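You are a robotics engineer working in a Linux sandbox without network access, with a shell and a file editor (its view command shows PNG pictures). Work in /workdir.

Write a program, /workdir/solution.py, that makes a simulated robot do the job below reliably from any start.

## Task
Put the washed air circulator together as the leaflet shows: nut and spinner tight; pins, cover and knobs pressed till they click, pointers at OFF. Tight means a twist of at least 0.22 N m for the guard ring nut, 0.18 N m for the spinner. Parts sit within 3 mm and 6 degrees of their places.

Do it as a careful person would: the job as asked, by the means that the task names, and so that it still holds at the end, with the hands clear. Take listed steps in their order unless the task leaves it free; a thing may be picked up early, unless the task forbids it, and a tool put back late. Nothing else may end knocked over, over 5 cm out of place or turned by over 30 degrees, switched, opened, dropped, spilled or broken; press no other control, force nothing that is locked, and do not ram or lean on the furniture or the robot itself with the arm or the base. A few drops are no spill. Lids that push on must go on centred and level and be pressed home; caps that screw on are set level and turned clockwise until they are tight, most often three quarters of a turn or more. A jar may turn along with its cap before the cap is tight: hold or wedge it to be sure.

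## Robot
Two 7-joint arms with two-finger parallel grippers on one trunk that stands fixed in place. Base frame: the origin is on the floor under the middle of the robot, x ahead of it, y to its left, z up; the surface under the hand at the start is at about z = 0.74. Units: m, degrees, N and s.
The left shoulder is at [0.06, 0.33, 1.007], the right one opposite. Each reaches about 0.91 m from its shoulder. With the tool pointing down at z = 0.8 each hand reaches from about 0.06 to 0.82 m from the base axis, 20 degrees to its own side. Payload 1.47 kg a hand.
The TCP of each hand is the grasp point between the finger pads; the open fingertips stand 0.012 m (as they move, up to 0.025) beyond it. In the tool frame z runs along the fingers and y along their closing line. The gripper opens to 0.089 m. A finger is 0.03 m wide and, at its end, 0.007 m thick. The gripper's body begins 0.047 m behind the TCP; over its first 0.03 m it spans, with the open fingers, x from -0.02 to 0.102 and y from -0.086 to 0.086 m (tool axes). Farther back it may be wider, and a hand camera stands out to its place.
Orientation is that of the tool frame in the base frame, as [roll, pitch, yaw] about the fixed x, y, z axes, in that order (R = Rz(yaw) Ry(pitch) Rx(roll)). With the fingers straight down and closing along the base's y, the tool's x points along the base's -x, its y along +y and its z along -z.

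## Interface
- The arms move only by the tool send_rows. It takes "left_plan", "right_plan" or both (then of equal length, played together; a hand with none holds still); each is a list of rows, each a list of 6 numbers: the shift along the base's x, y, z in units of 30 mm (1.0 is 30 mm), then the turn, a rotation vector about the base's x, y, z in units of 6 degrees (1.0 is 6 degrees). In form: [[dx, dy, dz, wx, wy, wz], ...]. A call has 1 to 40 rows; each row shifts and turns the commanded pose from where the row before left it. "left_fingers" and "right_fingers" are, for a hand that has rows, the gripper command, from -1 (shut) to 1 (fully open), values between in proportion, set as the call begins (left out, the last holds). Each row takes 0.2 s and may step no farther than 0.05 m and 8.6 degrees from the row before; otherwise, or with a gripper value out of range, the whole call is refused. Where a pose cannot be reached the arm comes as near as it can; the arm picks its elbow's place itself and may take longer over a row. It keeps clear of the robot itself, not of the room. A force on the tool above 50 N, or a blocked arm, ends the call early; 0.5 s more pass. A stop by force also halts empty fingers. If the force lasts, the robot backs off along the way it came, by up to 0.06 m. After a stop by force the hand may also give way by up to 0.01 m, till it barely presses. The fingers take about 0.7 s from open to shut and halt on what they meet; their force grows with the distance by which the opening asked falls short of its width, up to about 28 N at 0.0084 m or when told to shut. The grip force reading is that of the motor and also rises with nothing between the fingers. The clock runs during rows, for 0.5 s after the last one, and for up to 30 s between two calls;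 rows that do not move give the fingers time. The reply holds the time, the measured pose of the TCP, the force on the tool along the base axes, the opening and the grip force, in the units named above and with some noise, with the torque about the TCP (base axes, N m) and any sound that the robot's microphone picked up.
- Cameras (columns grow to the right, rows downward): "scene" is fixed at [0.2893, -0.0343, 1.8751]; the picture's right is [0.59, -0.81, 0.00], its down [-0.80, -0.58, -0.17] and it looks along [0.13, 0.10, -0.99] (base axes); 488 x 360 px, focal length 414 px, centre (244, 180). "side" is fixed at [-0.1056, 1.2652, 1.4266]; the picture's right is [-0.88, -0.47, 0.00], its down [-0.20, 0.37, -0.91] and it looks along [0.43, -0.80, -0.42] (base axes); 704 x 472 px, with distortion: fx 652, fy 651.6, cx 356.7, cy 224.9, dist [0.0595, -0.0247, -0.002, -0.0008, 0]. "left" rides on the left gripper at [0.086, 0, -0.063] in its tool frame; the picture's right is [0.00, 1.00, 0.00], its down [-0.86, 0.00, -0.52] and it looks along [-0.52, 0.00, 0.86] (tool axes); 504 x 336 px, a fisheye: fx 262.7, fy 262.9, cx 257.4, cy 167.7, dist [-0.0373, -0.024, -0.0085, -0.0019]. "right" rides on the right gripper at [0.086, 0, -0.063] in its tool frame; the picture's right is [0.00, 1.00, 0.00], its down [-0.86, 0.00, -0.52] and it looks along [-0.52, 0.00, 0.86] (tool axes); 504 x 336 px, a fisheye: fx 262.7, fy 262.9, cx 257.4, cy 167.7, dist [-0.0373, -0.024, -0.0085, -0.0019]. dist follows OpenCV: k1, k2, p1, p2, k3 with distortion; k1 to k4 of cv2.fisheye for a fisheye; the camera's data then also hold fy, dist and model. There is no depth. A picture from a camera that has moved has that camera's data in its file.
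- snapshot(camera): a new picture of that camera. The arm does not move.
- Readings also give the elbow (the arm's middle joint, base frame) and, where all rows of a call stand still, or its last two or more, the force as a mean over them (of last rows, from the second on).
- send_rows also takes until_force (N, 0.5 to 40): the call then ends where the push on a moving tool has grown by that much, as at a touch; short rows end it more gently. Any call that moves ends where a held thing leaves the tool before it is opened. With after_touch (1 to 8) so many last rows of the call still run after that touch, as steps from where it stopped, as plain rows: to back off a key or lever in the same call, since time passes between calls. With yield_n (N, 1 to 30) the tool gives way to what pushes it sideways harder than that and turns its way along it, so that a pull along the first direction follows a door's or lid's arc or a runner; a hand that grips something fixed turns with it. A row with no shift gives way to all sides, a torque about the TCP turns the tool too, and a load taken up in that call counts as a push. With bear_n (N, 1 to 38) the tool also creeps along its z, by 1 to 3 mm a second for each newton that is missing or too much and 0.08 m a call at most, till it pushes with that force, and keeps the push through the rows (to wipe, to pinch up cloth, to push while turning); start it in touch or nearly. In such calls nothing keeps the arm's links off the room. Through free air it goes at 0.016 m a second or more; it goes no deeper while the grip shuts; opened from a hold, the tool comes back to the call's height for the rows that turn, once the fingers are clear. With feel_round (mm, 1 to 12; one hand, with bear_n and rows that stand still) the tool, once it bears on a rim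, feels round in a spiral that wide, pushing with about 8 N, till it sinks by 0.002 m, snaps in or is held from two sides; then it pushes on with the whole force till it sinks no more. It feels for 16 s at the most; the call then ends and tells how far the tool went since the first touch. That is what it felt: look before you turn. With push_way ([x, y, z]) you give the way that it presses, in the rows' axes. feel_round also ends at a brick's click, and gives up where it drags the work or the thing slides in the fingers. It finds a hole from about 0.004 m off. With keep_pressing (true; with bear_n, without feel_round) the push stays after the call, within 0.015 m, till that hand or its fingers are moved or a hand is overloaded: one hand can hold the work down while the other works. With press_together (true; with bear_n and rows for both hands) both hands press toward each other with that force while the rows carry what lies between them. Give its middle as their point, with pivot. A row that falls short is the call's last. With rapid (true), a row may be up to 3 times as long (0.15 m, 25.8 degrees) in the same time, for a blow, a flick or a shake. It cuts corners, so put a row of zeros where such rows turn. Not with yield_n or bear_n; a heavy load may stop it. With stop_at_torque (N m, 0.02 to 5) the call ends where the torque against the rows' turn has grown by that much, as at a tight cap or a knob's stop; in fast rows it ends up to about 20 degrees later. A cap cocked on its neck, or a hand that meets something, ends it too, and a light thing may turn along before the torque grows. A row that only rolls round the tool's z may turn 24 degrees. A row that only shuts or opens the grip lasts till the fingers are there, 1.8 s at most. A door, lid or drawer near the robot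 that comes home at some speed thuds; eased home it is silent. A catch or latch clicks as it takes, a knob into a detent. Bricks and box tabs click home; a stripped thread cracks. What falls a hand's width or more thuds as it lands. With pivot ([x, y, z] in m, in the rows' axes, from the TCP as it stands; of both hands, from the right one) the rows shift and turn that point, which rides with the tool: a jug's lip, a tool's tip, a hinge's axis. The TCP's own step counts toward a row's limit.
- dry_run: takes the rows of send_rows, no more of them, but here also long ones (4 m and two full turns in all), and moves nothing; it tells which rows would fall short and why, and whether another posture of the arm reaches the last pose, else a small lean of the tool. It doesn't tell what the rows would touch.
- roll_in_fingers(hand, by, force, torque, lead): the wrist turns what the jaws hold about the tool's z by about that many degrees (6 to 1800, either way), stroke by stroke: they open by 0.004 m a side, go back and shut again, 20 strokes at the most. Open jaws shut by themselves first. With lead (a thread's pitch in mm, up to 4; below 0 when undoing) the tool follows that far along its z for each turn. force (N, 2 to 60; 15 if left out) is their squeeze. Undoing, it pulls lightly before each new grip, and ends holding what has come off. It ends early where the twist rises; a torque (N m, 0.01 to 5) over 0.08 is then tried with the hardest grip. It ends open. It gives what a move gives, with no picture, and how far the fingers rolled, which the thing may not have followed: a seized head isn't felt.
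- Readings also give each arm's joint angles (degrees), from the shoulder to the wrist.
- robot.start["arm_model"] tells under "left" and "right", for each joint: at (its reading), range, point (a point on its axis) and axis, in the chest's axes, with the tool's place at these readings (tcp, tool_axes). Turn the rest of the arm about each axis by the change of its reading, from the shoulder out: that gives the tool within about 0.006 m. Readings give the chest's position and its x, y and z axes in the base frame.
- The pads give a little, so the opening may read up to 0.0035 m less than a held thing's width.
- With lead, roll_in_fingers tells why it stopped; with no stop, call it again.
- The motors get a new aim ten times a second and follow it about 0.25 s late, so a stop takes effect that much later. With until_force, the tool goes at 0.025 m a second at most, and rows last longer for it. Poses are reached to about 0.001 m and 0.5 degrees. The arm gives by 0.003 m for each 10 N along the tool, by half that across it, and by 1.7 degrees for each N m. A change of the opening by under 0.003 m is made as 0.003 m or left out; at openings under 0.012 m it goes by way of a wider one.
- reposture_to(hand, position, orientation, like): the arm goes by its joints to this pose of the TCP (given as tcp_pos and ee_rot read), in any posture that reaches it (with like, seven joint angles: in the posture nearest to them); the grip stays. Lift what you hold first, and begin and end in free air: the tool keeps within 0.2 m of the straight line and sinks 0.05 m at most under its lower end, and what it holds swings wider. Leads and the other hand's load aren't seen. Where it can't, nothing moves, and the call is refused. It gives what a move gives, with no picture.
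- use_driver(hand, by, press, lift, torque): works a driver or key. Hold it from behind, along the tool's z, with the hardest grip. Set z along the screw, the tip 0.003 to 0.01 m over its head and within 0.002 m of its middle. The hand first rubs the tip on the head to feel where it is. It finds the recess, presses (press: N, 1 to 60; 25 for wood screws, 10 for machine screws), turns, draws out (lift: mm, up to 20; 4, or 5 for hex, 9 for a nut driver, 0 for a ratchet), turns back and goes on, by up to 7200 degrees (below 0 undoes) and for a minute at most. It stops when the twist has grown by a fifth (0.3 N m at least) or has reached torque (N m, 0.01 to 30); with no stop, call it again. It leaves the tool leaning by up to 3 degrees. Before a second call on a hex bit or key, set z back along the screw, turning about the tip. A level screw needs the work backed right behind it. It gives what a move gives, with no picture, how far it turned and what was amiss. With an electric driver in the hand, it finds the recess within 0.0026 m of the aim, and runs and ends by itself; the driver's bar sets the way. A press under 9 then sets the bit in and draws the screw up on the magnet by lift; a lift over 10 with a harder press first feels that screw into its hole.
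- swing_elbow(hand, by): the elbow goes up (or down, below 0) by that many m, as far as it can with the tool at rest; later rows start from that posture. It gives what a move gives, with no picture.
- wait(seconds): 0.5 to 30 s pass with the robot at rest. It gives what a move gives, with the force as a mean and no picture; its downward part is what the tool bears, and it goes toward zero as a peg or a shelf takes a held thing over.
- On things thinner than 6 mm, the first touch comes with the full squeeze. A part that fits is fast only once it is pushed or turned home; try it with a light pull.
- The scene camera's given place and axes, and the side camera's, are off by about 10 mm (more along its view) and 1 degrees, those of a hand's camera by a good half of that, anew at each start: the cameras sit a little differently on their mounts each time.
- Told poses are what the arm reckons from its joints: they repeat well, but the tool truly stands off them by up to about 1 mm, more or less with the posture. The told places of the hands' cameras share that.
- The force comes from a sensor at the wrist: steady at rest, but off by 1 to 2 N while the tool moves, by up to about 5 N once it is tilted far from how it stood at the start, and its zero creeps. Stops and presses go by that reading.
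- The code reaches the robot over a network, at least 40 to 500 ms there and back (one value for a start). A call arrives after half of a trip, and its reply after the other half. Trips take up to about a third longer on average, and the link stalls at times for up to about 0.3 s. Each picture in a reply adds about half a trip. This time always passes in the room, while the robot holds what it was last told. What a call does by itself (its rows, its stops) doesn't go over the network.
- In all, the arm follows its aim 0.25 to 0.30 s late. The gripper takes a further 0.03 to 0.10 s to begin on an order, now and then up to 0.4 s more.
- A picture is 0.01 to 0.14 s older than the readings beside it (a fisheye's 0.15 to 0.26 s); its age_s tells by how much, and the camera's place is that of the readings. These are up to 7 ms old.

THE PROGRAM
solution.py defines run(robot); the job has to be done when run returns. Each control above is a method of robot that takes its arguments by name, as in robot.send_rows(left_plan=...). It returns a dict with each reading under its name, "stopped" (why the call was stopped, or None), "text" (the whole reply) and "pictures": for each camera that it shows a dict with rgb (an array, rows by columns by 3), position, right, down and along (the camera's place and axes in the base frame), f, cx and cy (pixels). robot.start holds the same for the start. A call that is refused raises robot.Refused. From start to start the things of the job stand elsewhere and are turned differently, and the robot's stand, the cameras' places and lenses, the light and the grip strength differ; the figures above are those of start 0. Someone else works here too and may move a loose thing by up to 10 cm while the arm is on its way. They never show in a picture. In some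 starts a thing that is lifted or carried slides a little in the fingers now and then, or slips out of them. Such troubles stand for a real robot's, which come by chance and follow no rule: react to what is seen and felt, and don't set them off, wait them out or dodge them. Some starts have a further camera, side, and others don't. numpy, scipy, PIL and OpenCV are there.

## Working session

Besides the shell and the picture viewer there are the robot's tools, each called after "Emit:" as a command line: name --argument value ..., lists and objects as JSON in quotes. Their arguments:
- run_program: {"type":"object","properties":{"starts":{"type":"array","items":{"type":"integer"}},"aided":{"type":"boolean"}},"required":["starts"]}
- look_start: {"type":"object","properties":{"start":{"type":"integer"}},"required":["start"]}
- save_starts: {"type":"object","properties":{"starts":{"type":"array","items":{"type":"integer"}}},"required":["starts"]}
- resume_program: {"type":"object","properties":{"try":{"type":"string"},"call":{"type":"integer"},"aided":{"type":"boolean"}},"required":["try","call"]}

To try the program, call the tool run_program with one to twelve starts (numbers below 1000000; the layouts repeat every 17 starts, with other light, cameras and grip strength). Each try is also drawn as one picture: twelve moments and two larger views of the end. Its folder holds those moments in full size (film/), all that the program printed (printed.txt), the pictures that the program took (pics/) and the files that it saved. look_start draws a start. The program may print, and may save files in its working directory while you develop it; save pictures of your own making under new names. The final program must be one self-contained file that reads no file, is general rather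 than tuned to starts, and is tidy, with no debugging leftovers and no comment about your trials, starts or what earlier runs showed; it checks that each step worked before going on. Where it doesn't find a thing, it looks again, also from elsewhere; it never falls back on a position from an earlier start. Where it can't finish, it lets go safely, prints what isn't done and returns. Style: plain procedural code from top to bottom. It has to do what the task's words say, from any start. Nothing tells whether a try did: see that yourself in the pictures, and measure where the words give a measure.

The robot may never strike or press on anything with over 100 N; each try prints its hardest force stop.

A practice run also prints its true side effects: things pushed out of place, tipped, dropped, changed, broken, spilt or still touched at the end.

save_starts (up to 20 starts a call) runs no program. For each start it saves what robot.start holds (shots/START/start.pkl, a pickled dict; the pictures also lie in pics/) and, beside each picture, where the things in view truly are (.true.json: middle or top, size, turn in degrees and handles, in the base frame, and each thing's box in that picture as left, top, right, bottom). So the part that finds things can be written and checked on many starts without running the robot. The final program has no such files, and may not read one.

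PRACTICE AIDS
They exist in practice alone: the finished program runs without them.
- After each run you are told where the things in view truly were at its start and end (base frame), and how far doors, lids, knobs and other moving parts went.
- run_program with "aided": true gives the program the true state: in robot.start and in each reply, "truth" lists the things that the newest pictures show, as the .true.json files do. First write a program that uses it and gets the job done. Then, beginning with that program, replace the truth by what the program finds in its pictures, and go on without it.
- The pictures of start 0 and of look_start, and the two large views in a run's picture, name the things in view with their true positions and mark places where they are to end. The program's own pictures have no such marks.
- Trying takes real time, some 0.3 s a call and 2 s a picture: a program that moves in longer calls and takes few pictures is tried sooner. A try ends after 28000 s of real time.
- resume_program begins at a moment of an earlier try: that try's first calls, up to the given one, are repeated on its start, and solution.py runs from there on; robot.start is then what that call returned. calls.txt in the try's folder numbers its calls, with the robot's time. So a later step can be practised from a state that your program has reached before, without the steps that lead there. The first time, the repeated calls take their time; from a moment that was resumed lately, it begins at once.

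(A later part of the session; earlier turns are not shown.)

```bash
cd /workdir; wc -l src/*.py; cat src/a_base.py src/b_arm.py src/c_room.py src/d_move.py
```

```text
  109 src/a_base.py
   93 src/b_arm.py
   60 src/c_room.py
  125 src/d_move.py
   70 src/e_see.py
  130 src/f_fit.py
   57 src/g_find.py
  162 src/h_survey.py
  286 src/i_handle.py
  120 src/j_pins.py
  180 src/k_job.py
 1392 total
"""Assembles the air circulator in the order of its leaflet.

Units are m, degrees and N. A part's frame has its origin under its axis and z up as
it is fitted. A tool pose is (x, y, z, side, lean): `side` is the compass direction of
the hand's camera, `lean` swings the fingers from straight down toward that side.
"""
import cv2
import numpy as np
from scipy.optimize import least_squares
from scipy.spatial.transform import Rotation

HANDS = ('left', 'right')
TABLE, TRAY_FLOOR = 0.740, 0.744
WIDE = 0.0888
UP = np.array([0.0, 0.0, 1.0])

# Places on the body, on a guard and on the tray that has the pins' sockets.
AXIS, PEG = (0, 0), (-0.0315, 0)
STEMS = [(-0.105, 0.045), (-0.105, -0.045)]
LUGS = [(-0.098, 0), (0.049, -0.0849), (0.049, 0.0849)]
SOCKETS = [(-0.12, -0.02), (-0.12, -0.065), (-0.12, -0.11)]

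link = {}       # the robot, its last readings, the clicks heard, the hand at work and the frame of the bench
aim = {}        # hand -> commanded tool frame
mount = {}      # hand -> shift and turn of its camera from where it is said to be
held = {}       # hand -> (name, frame of the part in the tool frame)
where = {}      # name -> frame of a thing as last seen
fixed = set()   # the body and the parts that sit on it
fast = set()    # the parts that have clicked home or are tight
turns = {}      # name -> degrees by which a threaded part has been turned on


class Setback(Exception):
    """A step did not work and has to be begun again."""


# ---------------------------------------------------------------- frames

def upright(x=0.0, y=0.0, z=0.0, yaw=0.0):
    c, s = np.cos(np.radians(yaw)), np.sin(np.radians(yaw))
    return np.array([[c, -s, 0, x], [s, c, 0, y], [0, 0, 1, z], [0, 0, 0, 1.0]])


def nudge(step):
    """The frame for a shift (m) and a rotation vector (rad)."""
    frame = np.eye(4)
    frame[:3, :3], frame[:3, 3] = Rotation.from_rotvec(step[3:]).as_matrix(), step[:3]
    return frame


def tool_frame(pose):
    pose = np.asarray(pose, float)
    side, lean = np.radians(pose[..., 3]), np.radians(pose[..., 4])
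    c, s, cl, sl, zero = np.cos(side), np.sin(side), np.cos(lean), np.sin(lean), 0 * side
    rows = [[c * cl, s, c * sl, pose[..., 0]], [s * cl, -c, s * sl, pose[..., 1]],
            [sl, zero, -cl, pose[..., 2]], [zero, zero, zero, zero + 1]]
    return np.moveaxis(np.array(rows), (0, 1), (-2, -1))


def tool_pose(frame):
    side = np.degrees(np.arctan2(frame[..., 0, 1], -frame[..., 1, 1]))
    lean = np.degrees(np.arctan2(frame[..., 2, 0], -frame[..., 2, 2]))
    return np.concatenate([frame[..., :3, 3], side[..., None], lean[..., None]], -1)


def apply(frame, points):
    return np.asarray(points, float) @ np.swapaxes(frame[..., :3, :3], -1, -2) + (
        frame[:3, 3] if frame.ndim == 2 else frame[..., None, :3, 3])


def inverse(frame):
    return np.linalg.inv(frame)


def raised(frame, height):
    return upright(z=height) @ frame


def wrap(angle):
    return (angle + 180) % 360 - 180


def heading(vector):
    return np.degrees(np.arctan2(vector[..., 1], vector[..., 0]))


def toward(angle):
    angle = np.radians(angle)
    return np.stack([np.cos(angle), np.sin(angle), 0 * angle], -1)


def length(vector):
    return np.linalg.norm(vector, axis=-1)


def dot(first, second):
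    return (first * second).sum(-1)


def kind(name):
    return name.rstrip(' 0123456789')


def forget(name):
    where.pop(name, None)
    turns.pop(name, None)
    fixed.discard(name)


# ---------------------------------------------------------------- the arms

UPPER_ARM, FOREARM, WRIST_OFFSET, HAND_LENGTH = 0.2977, 0.3511, 0.076, 0.247
UPPER_ARM_BEND, FOREARM_BEND = 10.15, 12.75
STRETCH = 0.636
PARKED = {'left': (0.38, 0.50, 1.0, 25, 5), 'right': (0.50, -0.31, 1.0, 3, 5)}
CAMERA = np.array([[0, -0.8559, -0.5172, 0.0862], [1, 0, 0, 0], [0, -0.5172, 0.8559, -0.063], [0, 0, 0, 1]])


def other(hand):
    return HANDS[hand == 'left']


def shoulder(hand):
    start = link['robot'].start
    return np.add(start['chest position'], start['arm_model'][hand]['point'][0])


def bearing(hand, point):
    return heading(np.asarray(point)[..., :3] - shoulder(hand))


def posture(hand, frames):
    """The wrist's distance from the shoulder and the joint angles that reach tool frames with the elbow up."""
    rolls = np.arange(-180, 180, 3.0)
    along = frames[..., None, :3, 2]
    out = apply(frames, toward(rolls)) - frames[..., None, :3, 3]
    wrist = frames[..., None, :3, 3] - HAND_LENGTH * along - WRIST_OFFSET * out - shoulder(hand)
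    span, ahead, hinge = length(wrist), toward(heading(wrist)), np.cross(out, along)
    rise, level = np.arcsin(wrist[..., 2] / span), np.cross(UP, ahead)
    lower, upper = (np.arccos(np.clip((span ** 2 + a ** 2 - b ** 2) / (2 * span * a), -1, 1))
                    for a, b in ((FOREARM, UPPER_ARM), (UPPER_ARM, FOREARM)))
    slope = rise - lower - np.radians(FOREARM_BEND)
    forearm = np.cos(slope)[..., None] * ahead + np.sin(slope)[..., None] * UP
    twist = np.degrees(np.arctan2(dot(np.cross(level, hinge), forearm), dot(level, hinge)))
    pitch = 90 - np.degrees(rise + upper) - UPPER_ARM_BEND
    sign = 1 if hand == 'right' else -1
    joints = [sign * heading(wrist), pitch, 0 * span, 90 - np.degrees(slope) - pitch, sign * twist,
              np.degrees(np.arctan2(dot(out, -forearm), -dot(along, forearm))) % 360 - 180, -sign * (rolls + 0 * span)]
    best = np.argmin(abs(dot(hinge, forearm)) * 400 + abs(twist), -1)[..., None]
    span, *joints = (np.take_along_axis(values, best, -1)[..., 0] for values in [span] + joints)
    return span, np.stack(joints, -1)


def wall_gap(hand, joints):
    """How much nearer the elbow may come to the wall on the right."""
    swing, pitch = np.radians(joints[..., 0]), np.radians(joints[..., 1] + UPPER_ARM_BEND)
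    return shoulder(hand)[1] + UPPER_ARM * np.sin(pitch) * np.sin(swing) - link['bench'][1, 3] + 0.497


def strain(hand, frames):
    """How awkward tool frames are for the arm; from 1 on they are out of bounds."""
    span, joints = posture(hand, frames)
    return np.max([(span - 0.56) / (STRETCH - 0.56), (0.30 - span) / 0.10, 1 - wall_gap(hand, joints) / 0.016,
                   abs(joints[..., 4]) / 60, (abs(joints[..., 6]) - 70) / 72,
                   (0.26 - length(frames[..., :2, 3] - PARKED[other(hand)][:2])) / 0.02, 0 * span], 0)


def within_reach(hand, poses):
    """The poses, shifted toward the shoulder if they are too far, and away from it if the elbow would meet the wall."""
    poses = np.array(poses, float)
    for _ in range(5):
        span, joints = posture(hand, tool_frame(poses))
        shift = np.clip(-4 * wall_gap(hand, joints), 0, 0.04) * (joints[..., 0] > 0) - np.maximum(span - STRETCH, 0)
        poses[..., :3] += shift[..., None] * toward(bearing(hand, poses))
    return poses


def fingertip(opening):
    """How far the fingertips stand beyond the TCP."""
    return np.sqrt(0.055 ** 2 - (opening / 2 - 0.009) ** 2) - 0.0297


def finger_points(opening, step):
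    """Points on the outside of both fingers, in the tool frame."""
    across = np.linspace(-0.015, 0.015, round(0.03 / step) + 1)
    points = [(x, y, 0) for x in across for y in (0, 0.0035)]
    for back in np.arange(0, min(10 * step, 0.046), step):
        points += [(x, 0.007 + 0.41 * back, -back) for x in across] + [(x, 0, -back) for x in (-0.015, 0.015)]
    points = np.add(points, [0, opening / 2, fingertip(opening)])
    return np.vstack([points, points * [1, -1, 1]])


def hand_points(opening, step):
    """Points on the fingers and, with some room to spare, on the gripper, its camera and the wrist."""
    across = np.linspace(-1, 1, 9) * (0.063 + 0.3 * opening)
    points = [(x, y, -0.043) for x in (-0.023, 0.023) for y in across]
    points += [(x, y, z) for x in (-0.023, 0.023) for y in across[[0, 2, 6, 8]] for z in (-0.06, -0.078)]
    points += [(x, y, z) for x, z in ((0.045, -0.07), (0.07, -0.06), (0.106, -0.045), (0.117, -0.085)) for y in (-0.022, 0, 0.022)]
    points += [0.053 * toward(a) - back * UP for a in range(0, 360, 45) for back in (0.095, 0.14, 0.19, 0.24, 0.29)]
    return np.vstack([finger_points(opening, step), points])


# ---------------------------------------------------------------- what is in the way

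def block(radius, top, bottom=0.0, middle=AXIS, hollow=-1.0, sizes=(0, 0)):
    """An upright cylinder or tube; with sizes, its round corners are drawn apart into a box."""
    return radius, top, bottom, middle, hollow, sizes


BULK = {
    'knob': [block(0.0135, 0.017)], 'nut': [block(0.025, 0.014)], 'spinner': [block(0.015, 0.018)],
    'cover': [block(0.021, 0.018)], 'socket': [block(0.011, 0.016)],
    'pin': [block(0.007, 0.027, 0.013), block(0.003, 0.013)],
    'impeller': [block(0.019, 0.026), block(0.04, 0.013), block(0.076, 0.024, hollow=0.04)],
    'rear guard': [block(0.06, 0.004), block(0.076, 0.014, hollow=0.06), block(0.09, 0.041, hollow=0.078),
                   block(0.005, 0.041, 0.03, (0.105, 0), sizes=(0.012, 0.025))] + [block(0.01, 0.041, 0.03, lug) for lug in LUGS],
    'front guard': [block(0.09, 0.012), block(0.083, 0.024), block(0.074, 0.033), block(0.06, 0.040), block(0.021, 0.054)]
    + [block(0.01, 0.009, middle=lug) for lug in LUGS],
    'body': [block(0.03, 0.026, middle=(-0.025, 0), sizes=(0.085, 0.055)), block(0.04, 0.1), block(0.016, 0.118), block(0.005, 0.161),
             block(0.005, 0.09, sizes=(0.015, 0.055))],
    'tray': [block(0.015, 0.012, hollow=0.011, sizes=(0.14, 0.15)), block(0.015, 0, -0.01, sizes=(0.14, 0.15))],
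}


def clearance(points, skip=(), from_above=False):
    """Distance of points from the table, the things on it, the leaflet and the wall.

    From above, the room under the assembly's overhang does not count as free.
    """
    local = apply(inverse(link['bench']), points)
    gaps = [0.82 * (0.135 - local[..., 0]) + 0.57 * local[..., 2], local[..., 1] + 0.60, local[..., 2] + 0.004]
    for name in set(where) - set(skip):
        local = apply(inverse(where[name]), points)
        for radius, top, bottom, middle, hollow, sizes in BULK[kind(name)]:
            out = length(np.maximum(abs(local[..., :2] - middle) - sizes, 0))
            under = bottom - local[..., 2] - (from_above and name in fixed)
            gaps.append(np.max([out - radius, hollow - out, local[..., 2] - top, under], 0))
        gaps = [np.min(gaps, 0)]
    return np.min(gaps, 0)


def outline(name):
    """Points round a part, in its own frame."""
    return np.vstack([np.r_[middle, height] + radius * toward(np.arange(0, 360, 30.0))
                      for radius, top, bottom, middle, _, _ in BULK[kind(name)] for height in (bottom, top)])


def room(hand, frames, opening=None):
    """The least clearance of the hand and its load in each of the tool frames."""
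    points, skip = hand_points(opening or float(reading(hand, 'opening')), 0.015), ()
    if hand in held:
        name, grip = held[hand]
        points, skip = np.vstack([points, apply(grip, outline(name))]), (name,)
    return clearance(apply(frames, points), skip, True).min(-1)


def floor(point):
    """The height of the table or the tray under a point."""
    inside = [(abs(apply(inverse(frame), point)[:2]) < (0.155, 0.165)).all() for name, frame in where.items() if kind(name) == 'tray']
    return TRAY_FLOOR if any(inside) else TABLE


# ---------------------------------------------------------------- moving

def note(reply):
    link['reply'] = reply
    link['clicks'] = link.get('clicks', 0) + ('snap' in str(reply.get('heard')))
    return reply


def reading(hand, what):
    return np.array(link['reply'][f'{hand}_{what}'], float)


def tool(hand):
    """The measured tool frame."""
    turn = Rotation.from_euler('xyz', reading(hand, 'ee_rot'), degrees=True).as_rotvec()
    return nudge(np.r_[reading(hand, 'tcp_pos'), turn])


def follow(hand, frames, **options):
    """Sends the hand through the frames, a row each. Returns why it was stopped, if it was."""
    for first in range(0, len(frames), 40):
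        rows = []
        for frame in frames[first:first + 40]:
            turn = Rotation.from_matrix(frame[:3, :3] @ aim[hand][:3, :3].T).as_rotvec(degrees=True)
            rows.append(np.r_[(frame - aim[hand])[:3, 3] / 0.03, turn / 6].tolist())
            aim[hand] = frame
        reply = note(link['robot'].send_rows(**{hand + '_plan': rows}, **options))
        if reply['stopped'] or any('out of reach' in key for key in reply):
            aim[hand] = tool(hand)
            return reply['stopped'] or 'out of reach'
    return None


def glide(hand, goal, step=0.02, turn=6, rest=0, **options):
    """Moves the tool to a frame in a straight line."""
    start = aim[hand]
    shift = (goal - start)[:3, 3]
    rotation = Rotation.from_matrix(goal[:3, :3] @ start[:3, :3].T).as_rotvec()
    count = int(max(length(shift) / step, np.degrees(length(rotation)) / turn)) + 1
    frames = []
    for share in np.arange(1, count + 1) / count:
        frames.append(nudge(np.r_[start[:3, 3] + share * shift, share * rotation]))
        frames[-1][:3, :3] = frames[-1][:3, :3] @ start[:3, :3]
    return follow(hand, frames + [goal] * rest, **options)


def fingers(hand, opening):
    follow(hand, [aim[hand]], **{hand + '_fingers': float(np.clip(2 * opening / WIDE - 1, -1, 1))})
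    return float(reading(hand, 'opening'))


def route(hand, start, goal, height):
    """Three legs of poses from start to goal: up, round the shoulder at no less than the height, and down."""
    ends = np.array([start, goal])
    bearings = bearing(hand, ends)
    ends[:, 3] = wrap(ends[:, 3] - bearings)
    ends[:, 0], ends[:, 1] = length((ends[:, :3] - shoulder(hand))[:, :2]), bearings
    corners = ends[[0, 0, 1, 1]]
    corners[1:3, 2] = np.maximum(corners[1:3, 2], height)
    legs = []
    for a, b in zip(corners, corners[1:]):
        out, swing, rise, turn, lean = b - a
        count = max(length([out, np.radians(swing) * max(a[0], b[0]), rise]) / 0.025, np.hypot(turn + swing, lean) / 6.5)
        leg = np.linspace(a, b, int(count) + 2)[1:]
        leg[:, 3] += leg[:, 1]
        leg[:, :2] = (shoulder(hand) + leg[:, :1] * toward(leg[:, 1]))[:, :2]
        legs.append(within_reach(hand, leg))
    return legs


def reposture(hand, frame):
    """Takes the tool to a frame by the arm's joints, so that the elbow ends up on top."""
    angles = Rotation.from_matrix(frame[:3, :3]).as_euler('xyz', degrees=True)
    reply = note(link['robot'].reposture_to(hand=hand, position=frame[:3, 3].tolist(), orientation=angles.tolist(),
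                                            like=posture(hand, frame)[1].tolist()))
    aim[hand] = tool(hand)
    return reply['stopped']


def strays(hand, start, goal):
    """Whether the elbow, which wanders as rows roll the wrist, could meet the wall between two poses."""
    joints = posture(hand, tool_frame(np.vstack([start, *route(hand, start, goal, 0)])))[1]
    wander = 0.0007 * abs(joints[:, 6] - joints[0, 6]) + 0.0013 * abs(reading(hand, 'joint angles')[2])
    return (wander > np.maximum(wall_gap(hand, joints) - 0.002, 0.004)).any()


def travel(hand, goal):
    """Takes the hand and its load to a tool frame, as low as clears everything on the way."""
    start, end = tool_pose(aim[hand]), tool_pose(goal)
    stretch = length((end - start)[:3]) / 0.15 + abs(end[4] - start[4]) / 40
    far = stretch > 1 or abs(wrap(end[3] - start[3])) > 60 or abs(reading(hand, 'joint angles')[2]) > 20
    by_joints = (far and hand not in held) or strays(hand, start, end)
    least = min(0.025, *(room(hand, np.array([aim[hand], goal])) - 0.002))
    for height in np.arange(min(start[2], end[2]), 1.12, 0.01):
        up, across, down = (tool_frame(leg) for leg in route(hand, start, end, height))
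        sagging = across.copy()
        sagging[:, 2, 3] -= by_joints * 0.05 * min(stretch, 1) * np.sin(np.linspace(0, np.pi, len(across)))
        if room(hand, sagging).min() >= max(least, 0.02 * min(stretch * 3, 1)):
            break
    rows = [*up, up[-1], *across, across[-1], *down, down[-1]]
    if by_joints and not (height > start[2] and follow(hand, up)):
        try:
            if not reposture(hand, across[-1]):
                rows = [*down, down[-1]]
        except link['robot'].Refused:
            rows = [*across, across[-1], *down, down[-1]]
    stop = link['reply']['stopped'] if by_joints else None
    stop = stop or follow(hand, rows)
    if stop:
        raise Setback(f'the {hand} arm was stopped on its way: {stop}')


def park(hand):
    """Takes the hand up and out to its own side."""
    spot = tool_frame(PARKED[hand])
    if length((aim[hand] - spot)[:3, 3]) > 0.01:
        travel(hand, spot)


def call_on(hand):
    """Makes room for a hand."""
    park(other(hand))
    link['hand'] = hand
```

```bash
cd /workdir; cat src/e_see.py src/f_fit.py src/g_find.py
```

```text
# ---------------------------------------------------------------- cameras

def view_of(hand, picture):
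    turn = Rotation.from_matrix(np.stack([picture['right'], picture['down'], picture['along']], 1))
    rgb = picture['rgb'].astype(np.float32)
    lit = rgb[rgb.min(-1) > 40]
    rgb /= np.median(lit / lit.mean(-1, keepdims=True), 0)
    told = nudge(np.r_[picture['position'], turn.as_rotvec()])
    return dict(picture, rgb=rgb, hand=hand, told=told, tool=told @ inverse(CAMERA), opening=float(reading(hand, 'opening')))


def snap(hand):
    return view_of(hand, link['robot'].snapshot(camera=hand)['pictures'][hand])


def look(hand, point, distance, turn=0, lean=25):
    """A picture of a point from about that distance, turn from the arm's bearing and lean."""
    options = []
    for share in (1, 0.6, 0.2):
        for extra in (0, 0.03, 0.06, 0.1):
            for more in (0, -8, 8, -16, 16, -26, 26, 36, -36):
                frame = tool_frame([0, 0, 0, bearing(hand, point) + share * turn, min(lean + more, 66)])
                options.append(upright(*(point - apply(frame @ CAMERA, (distance + extra) * UP))) @ frame)
    options = np.array(options)
    travel(hand, options[np.argmin(np.maximum(strain(hand, options), 0.85) + 10 * (room(hand, options, WIDE) < 0.02))])
    if reading(hand, 'opening') < WIDE - 0.005:
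        fingers(hand, WIDE)
    return snap(hand)


def eye(view):
    return view['told'] @ nudge(mount[view['hand']])


def project(view, points):
    """Fisheye pixels of points that are given in the camera's frame."""
    radius = length(points[..., :2]) + 1e-12
    angle = np.minimum(np.arctan2(radius, points[..., 2]), 1.25)
    bent = angle * np.polyval(np.r_[view['dist'][::-1], 1], angle ** 2)
    return points[..., :2] * (bent / radius)[..., None] * [view['f'], view['fy']] + [view['cx'], view['cy']]


def in_sight(view, points):
    """Which points lie in the picture and not behind the gripper."""
    pixels = project(view, apply(inverse(eye(view)), points))
    seen = (pixels > 5).all(-1) & (pixels < np.array(view['rgb'].shape[1::-1]) - 6).all(-1)
    seen &= length(pixels - [view['cx'], view['cy']]) < 0.92 * view['f']
    origin = (inverse(view['tool']) @ eye(view))[:3, 3]
    rays = apply(inverse(view['tool']), points) - origin + 1e-9
    tip, half = fingertip(view['opening']), view['opening'] / 2
    boxes = [((-0.016, half - 0.0008, -0.1), (0.016, half + 0.008, tip + 0.001)),
             ((-0.016, half, -0.1), (0.016, half + 0.016, tip - 0.006)),
             ((-0.018, half - 0.006, -0.1), (0.018, half + 0.03, tip - 0.034)),
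             ((-0.03, 0, -0.1), (0.03, 0.08, -0.04))]
    for box in boxes:
        for mirror in ([1, 1, 1], [1, -1, 1]):
            ends = (np.multiply(box, mirror) - origin) / rays[..., None, :]
            seen &= ends.min(-2).max(-1) > np.minimum(ends.max(-2).min(-1), 1)
    return seen


def sample(view, pixels):
    pixels = pixels.astype(np.float32)
    return cv2.remap(view['rgb'], pixels[..., 0], pixels[..., 1], cv2.INTER_CUBIC)


def colours(view, points):
    return sample(view, project(view, apply(inverse(eye(view)), points)))


# ---------------------------------------------------------------- shapes and how they are fitted to pictures

# Weights on red, green and blue that tell a part from what lies round it.
LIGHT, DARK, BLUE, ORANGE, RED = (0.33, 0.33, 0.33), (-0.33, -0.33, -0.33), (-1, 0, 1), (1, 0, -1), (1, -0.5, -0.5)
BLACK = (0.4, 0, -1.1)

# Cylinders (tint, middle, radius, bottom, top) show their outline and hide what is behind them.
POSTS = {
    'body': [(DARK, AXIS, 0.0155, 0.100, 0.118), (None, AXIS, 0.040, 0.05, 0.100), (None, AXIS, 0.005, 0.1, 0.161),
             (RED, PEG, 0.0017, 0.100, 0.107), (None, (0, 0.047), 0.015, 0.026, 0.09), (None, (0, -0.047), 0.015, 0.026, 0.09)],
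    'knob': [(BLUE, AXIS, 0.0133, 0.001, 0.016)],
    'nut': [(BLACK, AXIS, 0.0252, 0.0005, 0.014)],
    'spinner': [(ORANGE, AXIS, 0.0147, 0.001, 0.017)],
    'cover': [(BLUE, AXIS, 0.0207, 0.008, 0.0157), (BLUE, AXIS, 0.014, 0, 0.008)],
    'pin': [(ORANGE, AXIS, 0.0068, 0.013, 0.0262), (ORANGE, AXIS, 0.0025, 0.0008, 0.013)],
}
# Circles (tint inside, middle, radius, height, half): half is 1 for the near, -1 for the far one, 0 for both.
RIM = [(BLUE, AXIS, 0.0892, 0.0405, -1)] + [ring for lug in LUGS for ring in ((DARK, lug, 0.003, 0.040, 0), (BLUE, lug, 0.0095, 0.040, -1))]
RINGS = {
    'body': [(LIGHT, AXIS, 0.040, 0.100, -1)],
    'nut': [(DARK, AXIS, 0.0164, 0.014, -1), (LIGHT, AXIS, 0.025, 0.014, 1)],
    'socket': [(LIGHT, AXIS, 0.011, 0.016, 0), (DARK, AXIS, 0.0033, 0.016, 0)],
    'impeller': [(DARK, AXIS, 0.0037, 0.026, 0), (LIGHT, AXIS, 0.019, 0.026, 0)],
    'rear guard': [(BLUE, AXIS, 0.040, 0.003, 0), (ORANGE, AXIS, 0.0166, 0.0027, 0), (RED, PEG, 0.0053, 0.003, 0),
                   *RIM],
    'rim': RIM,
    'front guard': [(LIGHT, AXIS, 0.021, 0.054, 0), (DARK, AXIS, 0.0142, 0.0535, 0), (LIGHT, AXIS, 0.0893, 0.005, 1)]
    + [(DARK, lug, 0.003, 0.009, 0) for lug in LUGS] + [(LIGHT, lug, 0.0095, 0.009, -1) for lug in LUGS],
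}
# Rounded boxes (tint, middle, half sizes, corner radius, height, half).
PLATES = {'body': [(LIGHT, (-0.025, 0), (0.114, 0.084), 0.029, 0.025, -1)],
          'tray': [(LIGHT, AXIS, (0.155, 0.165), 0.015, 0.011, -1)],
          'pointer': [(LIGHT, (-0.0076, 0), (0.0055, 0.0013), 0.0013, 0.0174, 0)]}


def crosses(points, origin, post, reach):
    """Whether rays from the origin through the points meet a cylinder within `reach` times their length."""
    _, middle, radius, bottom, top = post
    rays, start = points - origin + 1e-9, origin[:2] - middle
    ends = (np.array([bottom + 2e-4, top - 2e-4]) - origin[2]) / rays[:, 2:]
    first, last = ends.min(1), np.minimum(ends.max(1), reach)
    nearest = np.clip(-(rays[:, :2] @ start) / (rays[:, :2] ** 2).sum(1), first, last)
    return (first < last) & (length(start + nearest[:, None] * rays[:, :2]) < radius - 2e-4)


def edges(shape, origin):
    """The edge points of a shape that show from the origin, with their tangents, outward normals and tints."""
    found = []

    def rim(tint, middle, radius, height, half, sizes=(0, 0)):
        normals = toward(np.linspace(0, 360, int(16 + radius * 700), endpoint=False) + 3)
        points = np.r_[middle, height] + radius * normals + np.sign(normals) * np.r_[sizes, 0]
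        for axis in np.flatnonzero(sizes[::-1]):
            for normal in (np.eye(3)[axis], -np.eye(3)[axis]):
                run = np.linspace(-1, 1, 14)[:, None] * np.eye(3)[1 - axis] * sizes[1 - axis]
                points = np.r_[points, np.r_[middle, height] + normal * (sizes[axis] + radius) + run]
                normals = np.r_[normals, normal + 0 * run]
        keep = half * ((origin - points) * normals).sum(1) >= 0
        found.append((points[keep], np.cross(UP, normals[keep]), normals[keep], tint))

    for ring in RINGS.get(shape, []):
        rim(*ring)
    for tint, middle, sizes, radius, height, half in PLATES.get(shape, []):
        rim(tint, middle, radius, height, half, np.subtract(sizes, radius))
    posts = POSTS.get(shape, [])
    for tint, middle, radius, bottom, top in (post for post in posts if post[0]):
        rim(tint, middle, radius, top, np.sign(top - origin[2]))
        rim(tint, middle, radius, bottom, np.sign(origin[2] - bottom))
        spread = np.degrees(np.arccos(min(radius / length(origin[:2] - middle), 1)))
        normals = toward(heading(origin[:2] - middle) + np.repeat([-spread, spread], 5))
        heights = np.tile(np.linspace(bottom, top, 7)[1:-1], 2)
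        found.append((np.r_[middle, 0] + radius * normals + heights[:, None] * UP, UP + 0 * normals, normals, tint))
    points, tangents, normals = (np.vstack([edge[i] for edge in found]) for i in range(3))
    tints = np.vstack([np.tile(edge[3], (len(edge[0]), 1)) for edge in found])
    keep = np.ones(len(points), bool)
    for post in posts:
        keep &= ~crosses(points, origin, post, 1 if shape in RINGS else 9)
    return points[keep], tangents[keep], normals[keep], tints[keep]


def match(view, name, frame, window):
    """Looks across each edge point for the picture's edge: points, their edges' pixels and normals, and how many were sought."""
    to_camera = inverse(eye(view)) @ frame
    points, tangents, normals, tints = edges(kind(name), inverse(to_camera)[:3, 3])
    pixels, ahead, outside = (project(view, apply(to_camera, points + 1e-4 * way)) for way in (0, tangents, normals))
    along = (ahead - pixels) / (length(ahead - pixels)[:, None] + 1e-12)
    across = along[:, ::-1] * [1, -1]
    across *= np.sign(((outside - pixels) * across).sum(1))[:, None]
    steps = np.arange(-window - 1, window + 1.1, 0.5)
    lines = pixels[:, None] + steps[:, None] * across[:, None]
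    profile = sum((sample(view, lines + k * along[:, None]) * tints[:, None]).sum(-1) for k in (-1, 0, 1)) / 3
    fall = profile[:, :-2] - profile[:, 2:]
    peak = np.argmax(fall[:, 1:-1] * np.exp(-0.5 * (steps[2:-2] / window) ** 2), 1)
    before, top, after = (fall[np.arange(len(peak)), peak + k] for k in range(3))
    offset = steps[peak + 2] + 0.5 * np.clip(0.5 * (before - after) / np.minimum(before - 2 * top + after, -1e-6), -1, 1)
    seen = in_sight(view, apply(frame, points))
    good = seen & (top > 3)
    return points[good], (pixels + offset[:, None] * across)[good], across[good], seen.sum()


FLAT, SLIDE = (0.02, 0.02, 0, 0, 0, 0.2), (0.02, 0.02, 0, 0, 0, 0)


def fit(name, frame, views, play=SLIDE, windows=(8, 5, 3, 2), about=None, calibrate=False):
    """Moves a thing's frame onto its edges in the views, within its play along and about the axes of `about`.

    With calibrate, the camera's mount is fitted too. Returns the frame and the share of its edges that agree.
    """
    hand, about = views[0]['hand'], frame if about is None else about
    local = inverse(about) @ frame
    play = np.r_[play, np.array([0.01] * 3 + [0.02] * 3) * calibrate]
    values = np.r_[np.zeros(6), mount[hand]]
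    free = play > 0

    def misfit(chosen):
        values[free] = chosen
        gaps = []
        for view, (points, pixels, across, _) in zip(views, matches):
            to_camera = inverse(view['told'] @ nudge(values[6:])) @ about @ nudge(values[:6]) @ local
            gaps.append(dot(project(view, apply(to_camera, points)) - pixels, across))
        return np.concatenate(gaps + [chosen / play[free]])

    for window in windows:
        matches = [match(view, name, about @ nudge(values[:6]) @ local, window) for view in views]
        result = least_squares(misfit, values[free], loss='cauchy', f_scale=max(0.35, window / 6), x_scale=play[free], max_nfev=10)
        gaps = misfit(result.x)[:-free.sum()]
        mount[hand] = values[6:].copy()
    return about @ nudge(values[:6]) @ local, (abs(gaps) < 0.8).sum() / max(sum(found[3] for found in matches), 12)


# ---------------------------------------------------------------- finding things in a picture

CYAN = (-1, 1, 0)
# Pairs of circles (tint, middle, height, inner radius, outer radius) between which a thing stands out.
MARKS = {
    'body': [(DARK, AXIS, 0.109, 0.008, 0.030)] * 2 + [(LIGHT, (x, y), 0.025, 0.018, 0.042) for x in (-0.11, 0.06) for y in (-0.055, 0.055)],
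    'tray': [(LIGHT, (x, y), 0.008, 0.014, 0.036) for x in (-0.13, 0.13) for y in (-0.14, 0.14)],
    'knob': [(BLUE, AXIS, 0.009, 0.010, 0.020)],
    'cover': [(BLUE, AXIS, 0.012, 0.018, 0.027)],
    'spinner': [(ORANGE, AXIS, 0.009, 0.012, 0.021)],
    'pin': [(ORANGE, AXIS, 0.007, 0.005, 0.013)],
    'nut': [(DARK, AXIS, 0.008, 0.020, 0.031), (DARK, AXIS, 0.008, 0.020, 0.004)],
    'impeller': [(CYAN, AXIS, 0.026, 0.013, 0.086), (CYAN, AXIS, 0.015, 0.06, 0.086), (LIGHT, AXIS, 0.026, 0.01, 0.001)],
    'rear guard': [(BLUE, AXIS, 0.003, 0.022, 0.011), (BLUE, AXIS, 0.038, 0.086, 0.1)],
    'front guard': [(LIGHT, AXIS, 0.054, 0.018, 0.008), (LIGHT, AXIS, 0.007, 0.086, 0.097)],
}
# What tells a thing's turn: (tint, radius, height, where it lies in the thing's frame).
POINTERS = {'knob': (LIGHT, 0.008, 0.0174, [180]), 'rear guard': (RED, 0.0315, 0.003, [180]),
            'front guard': (LIGHT, 0.104, 0.009, [180, -60, 60]), 'pin': (ORANGE, 0.015, 0.007, [180])}


def shade(view, points, tint):
    return np.log(np.maximum(colours(view, points), 0) + 8) @ np.array(tint, np.float32)


def spots(view, shape, around, reach, step=0.003):
    """Frames near `around` at which a thing stands out in the view, the likeliest first, with their scores."""
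    across = np.arange(-reach, reach + 1e-9, step)
    grid = np.stack(np.meshgrid(across, across, [0]), -1)[:, :, 0]
    ring = toward(np.arange(0, 360, 30.0))
    score = np.zeros(grid.shape[:2], np.float32)
    for tint, middle, height, inner, outer in MARKS[shape]:
        middles = apply(around, grid + np.r_[middle, height])
        within, without = (shade(view, (middles[:, :, None] + r * ring).reshape(len(grid), -1, 3), tint) for r in (inner, outer))
        if not sum(tint):
            without = np.maximum(without, 0)
        contrast = np.tanh((within - without) / 0.5).reshape(score.shape + (-1,)).mean(-1)
        score += contrast * in_sight(view, middles) / len(MARKS[shape])
    smooth = cv2.GaussianBlur(score, (0, 0), 0.7)
    peaks = (smooth == cv2.dilate(smooth, np.ones((5, 5)))) & (score > 0.15)
    order = np.argsort(-score[peaks])
    return [(around @ upright(*at), value) for at, value in zip(grid[peaks][order], score[peaks][order])]


def turned(view, shape, frame):
    """The frame, turned about its axis to where the thing's pointer is seen."""
    if shape not in POINTERS:
        return frame
    tint, radius, height, angles = POINTERS[shape]
    turns = np.arange(-180, 180.0) / len(angles)
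    points = apply(frame, radius * toward(turns[:, None] + angles) + height * UP)
    values, seen = shade(view, points, tint), in_sight(view, points)
    values = np.where(seen, values, np.median(values)).mean(1)
    weights = np.maximum(values - (values.max() + np.median(values)) / 2, 0) * (abs(wrap((turns - turns[values.argmax()]) * len(angles))) < 40)
    return frame @ upright(yaw=heading(weights @ toward(turns * len(angles))) / len(angles))
```

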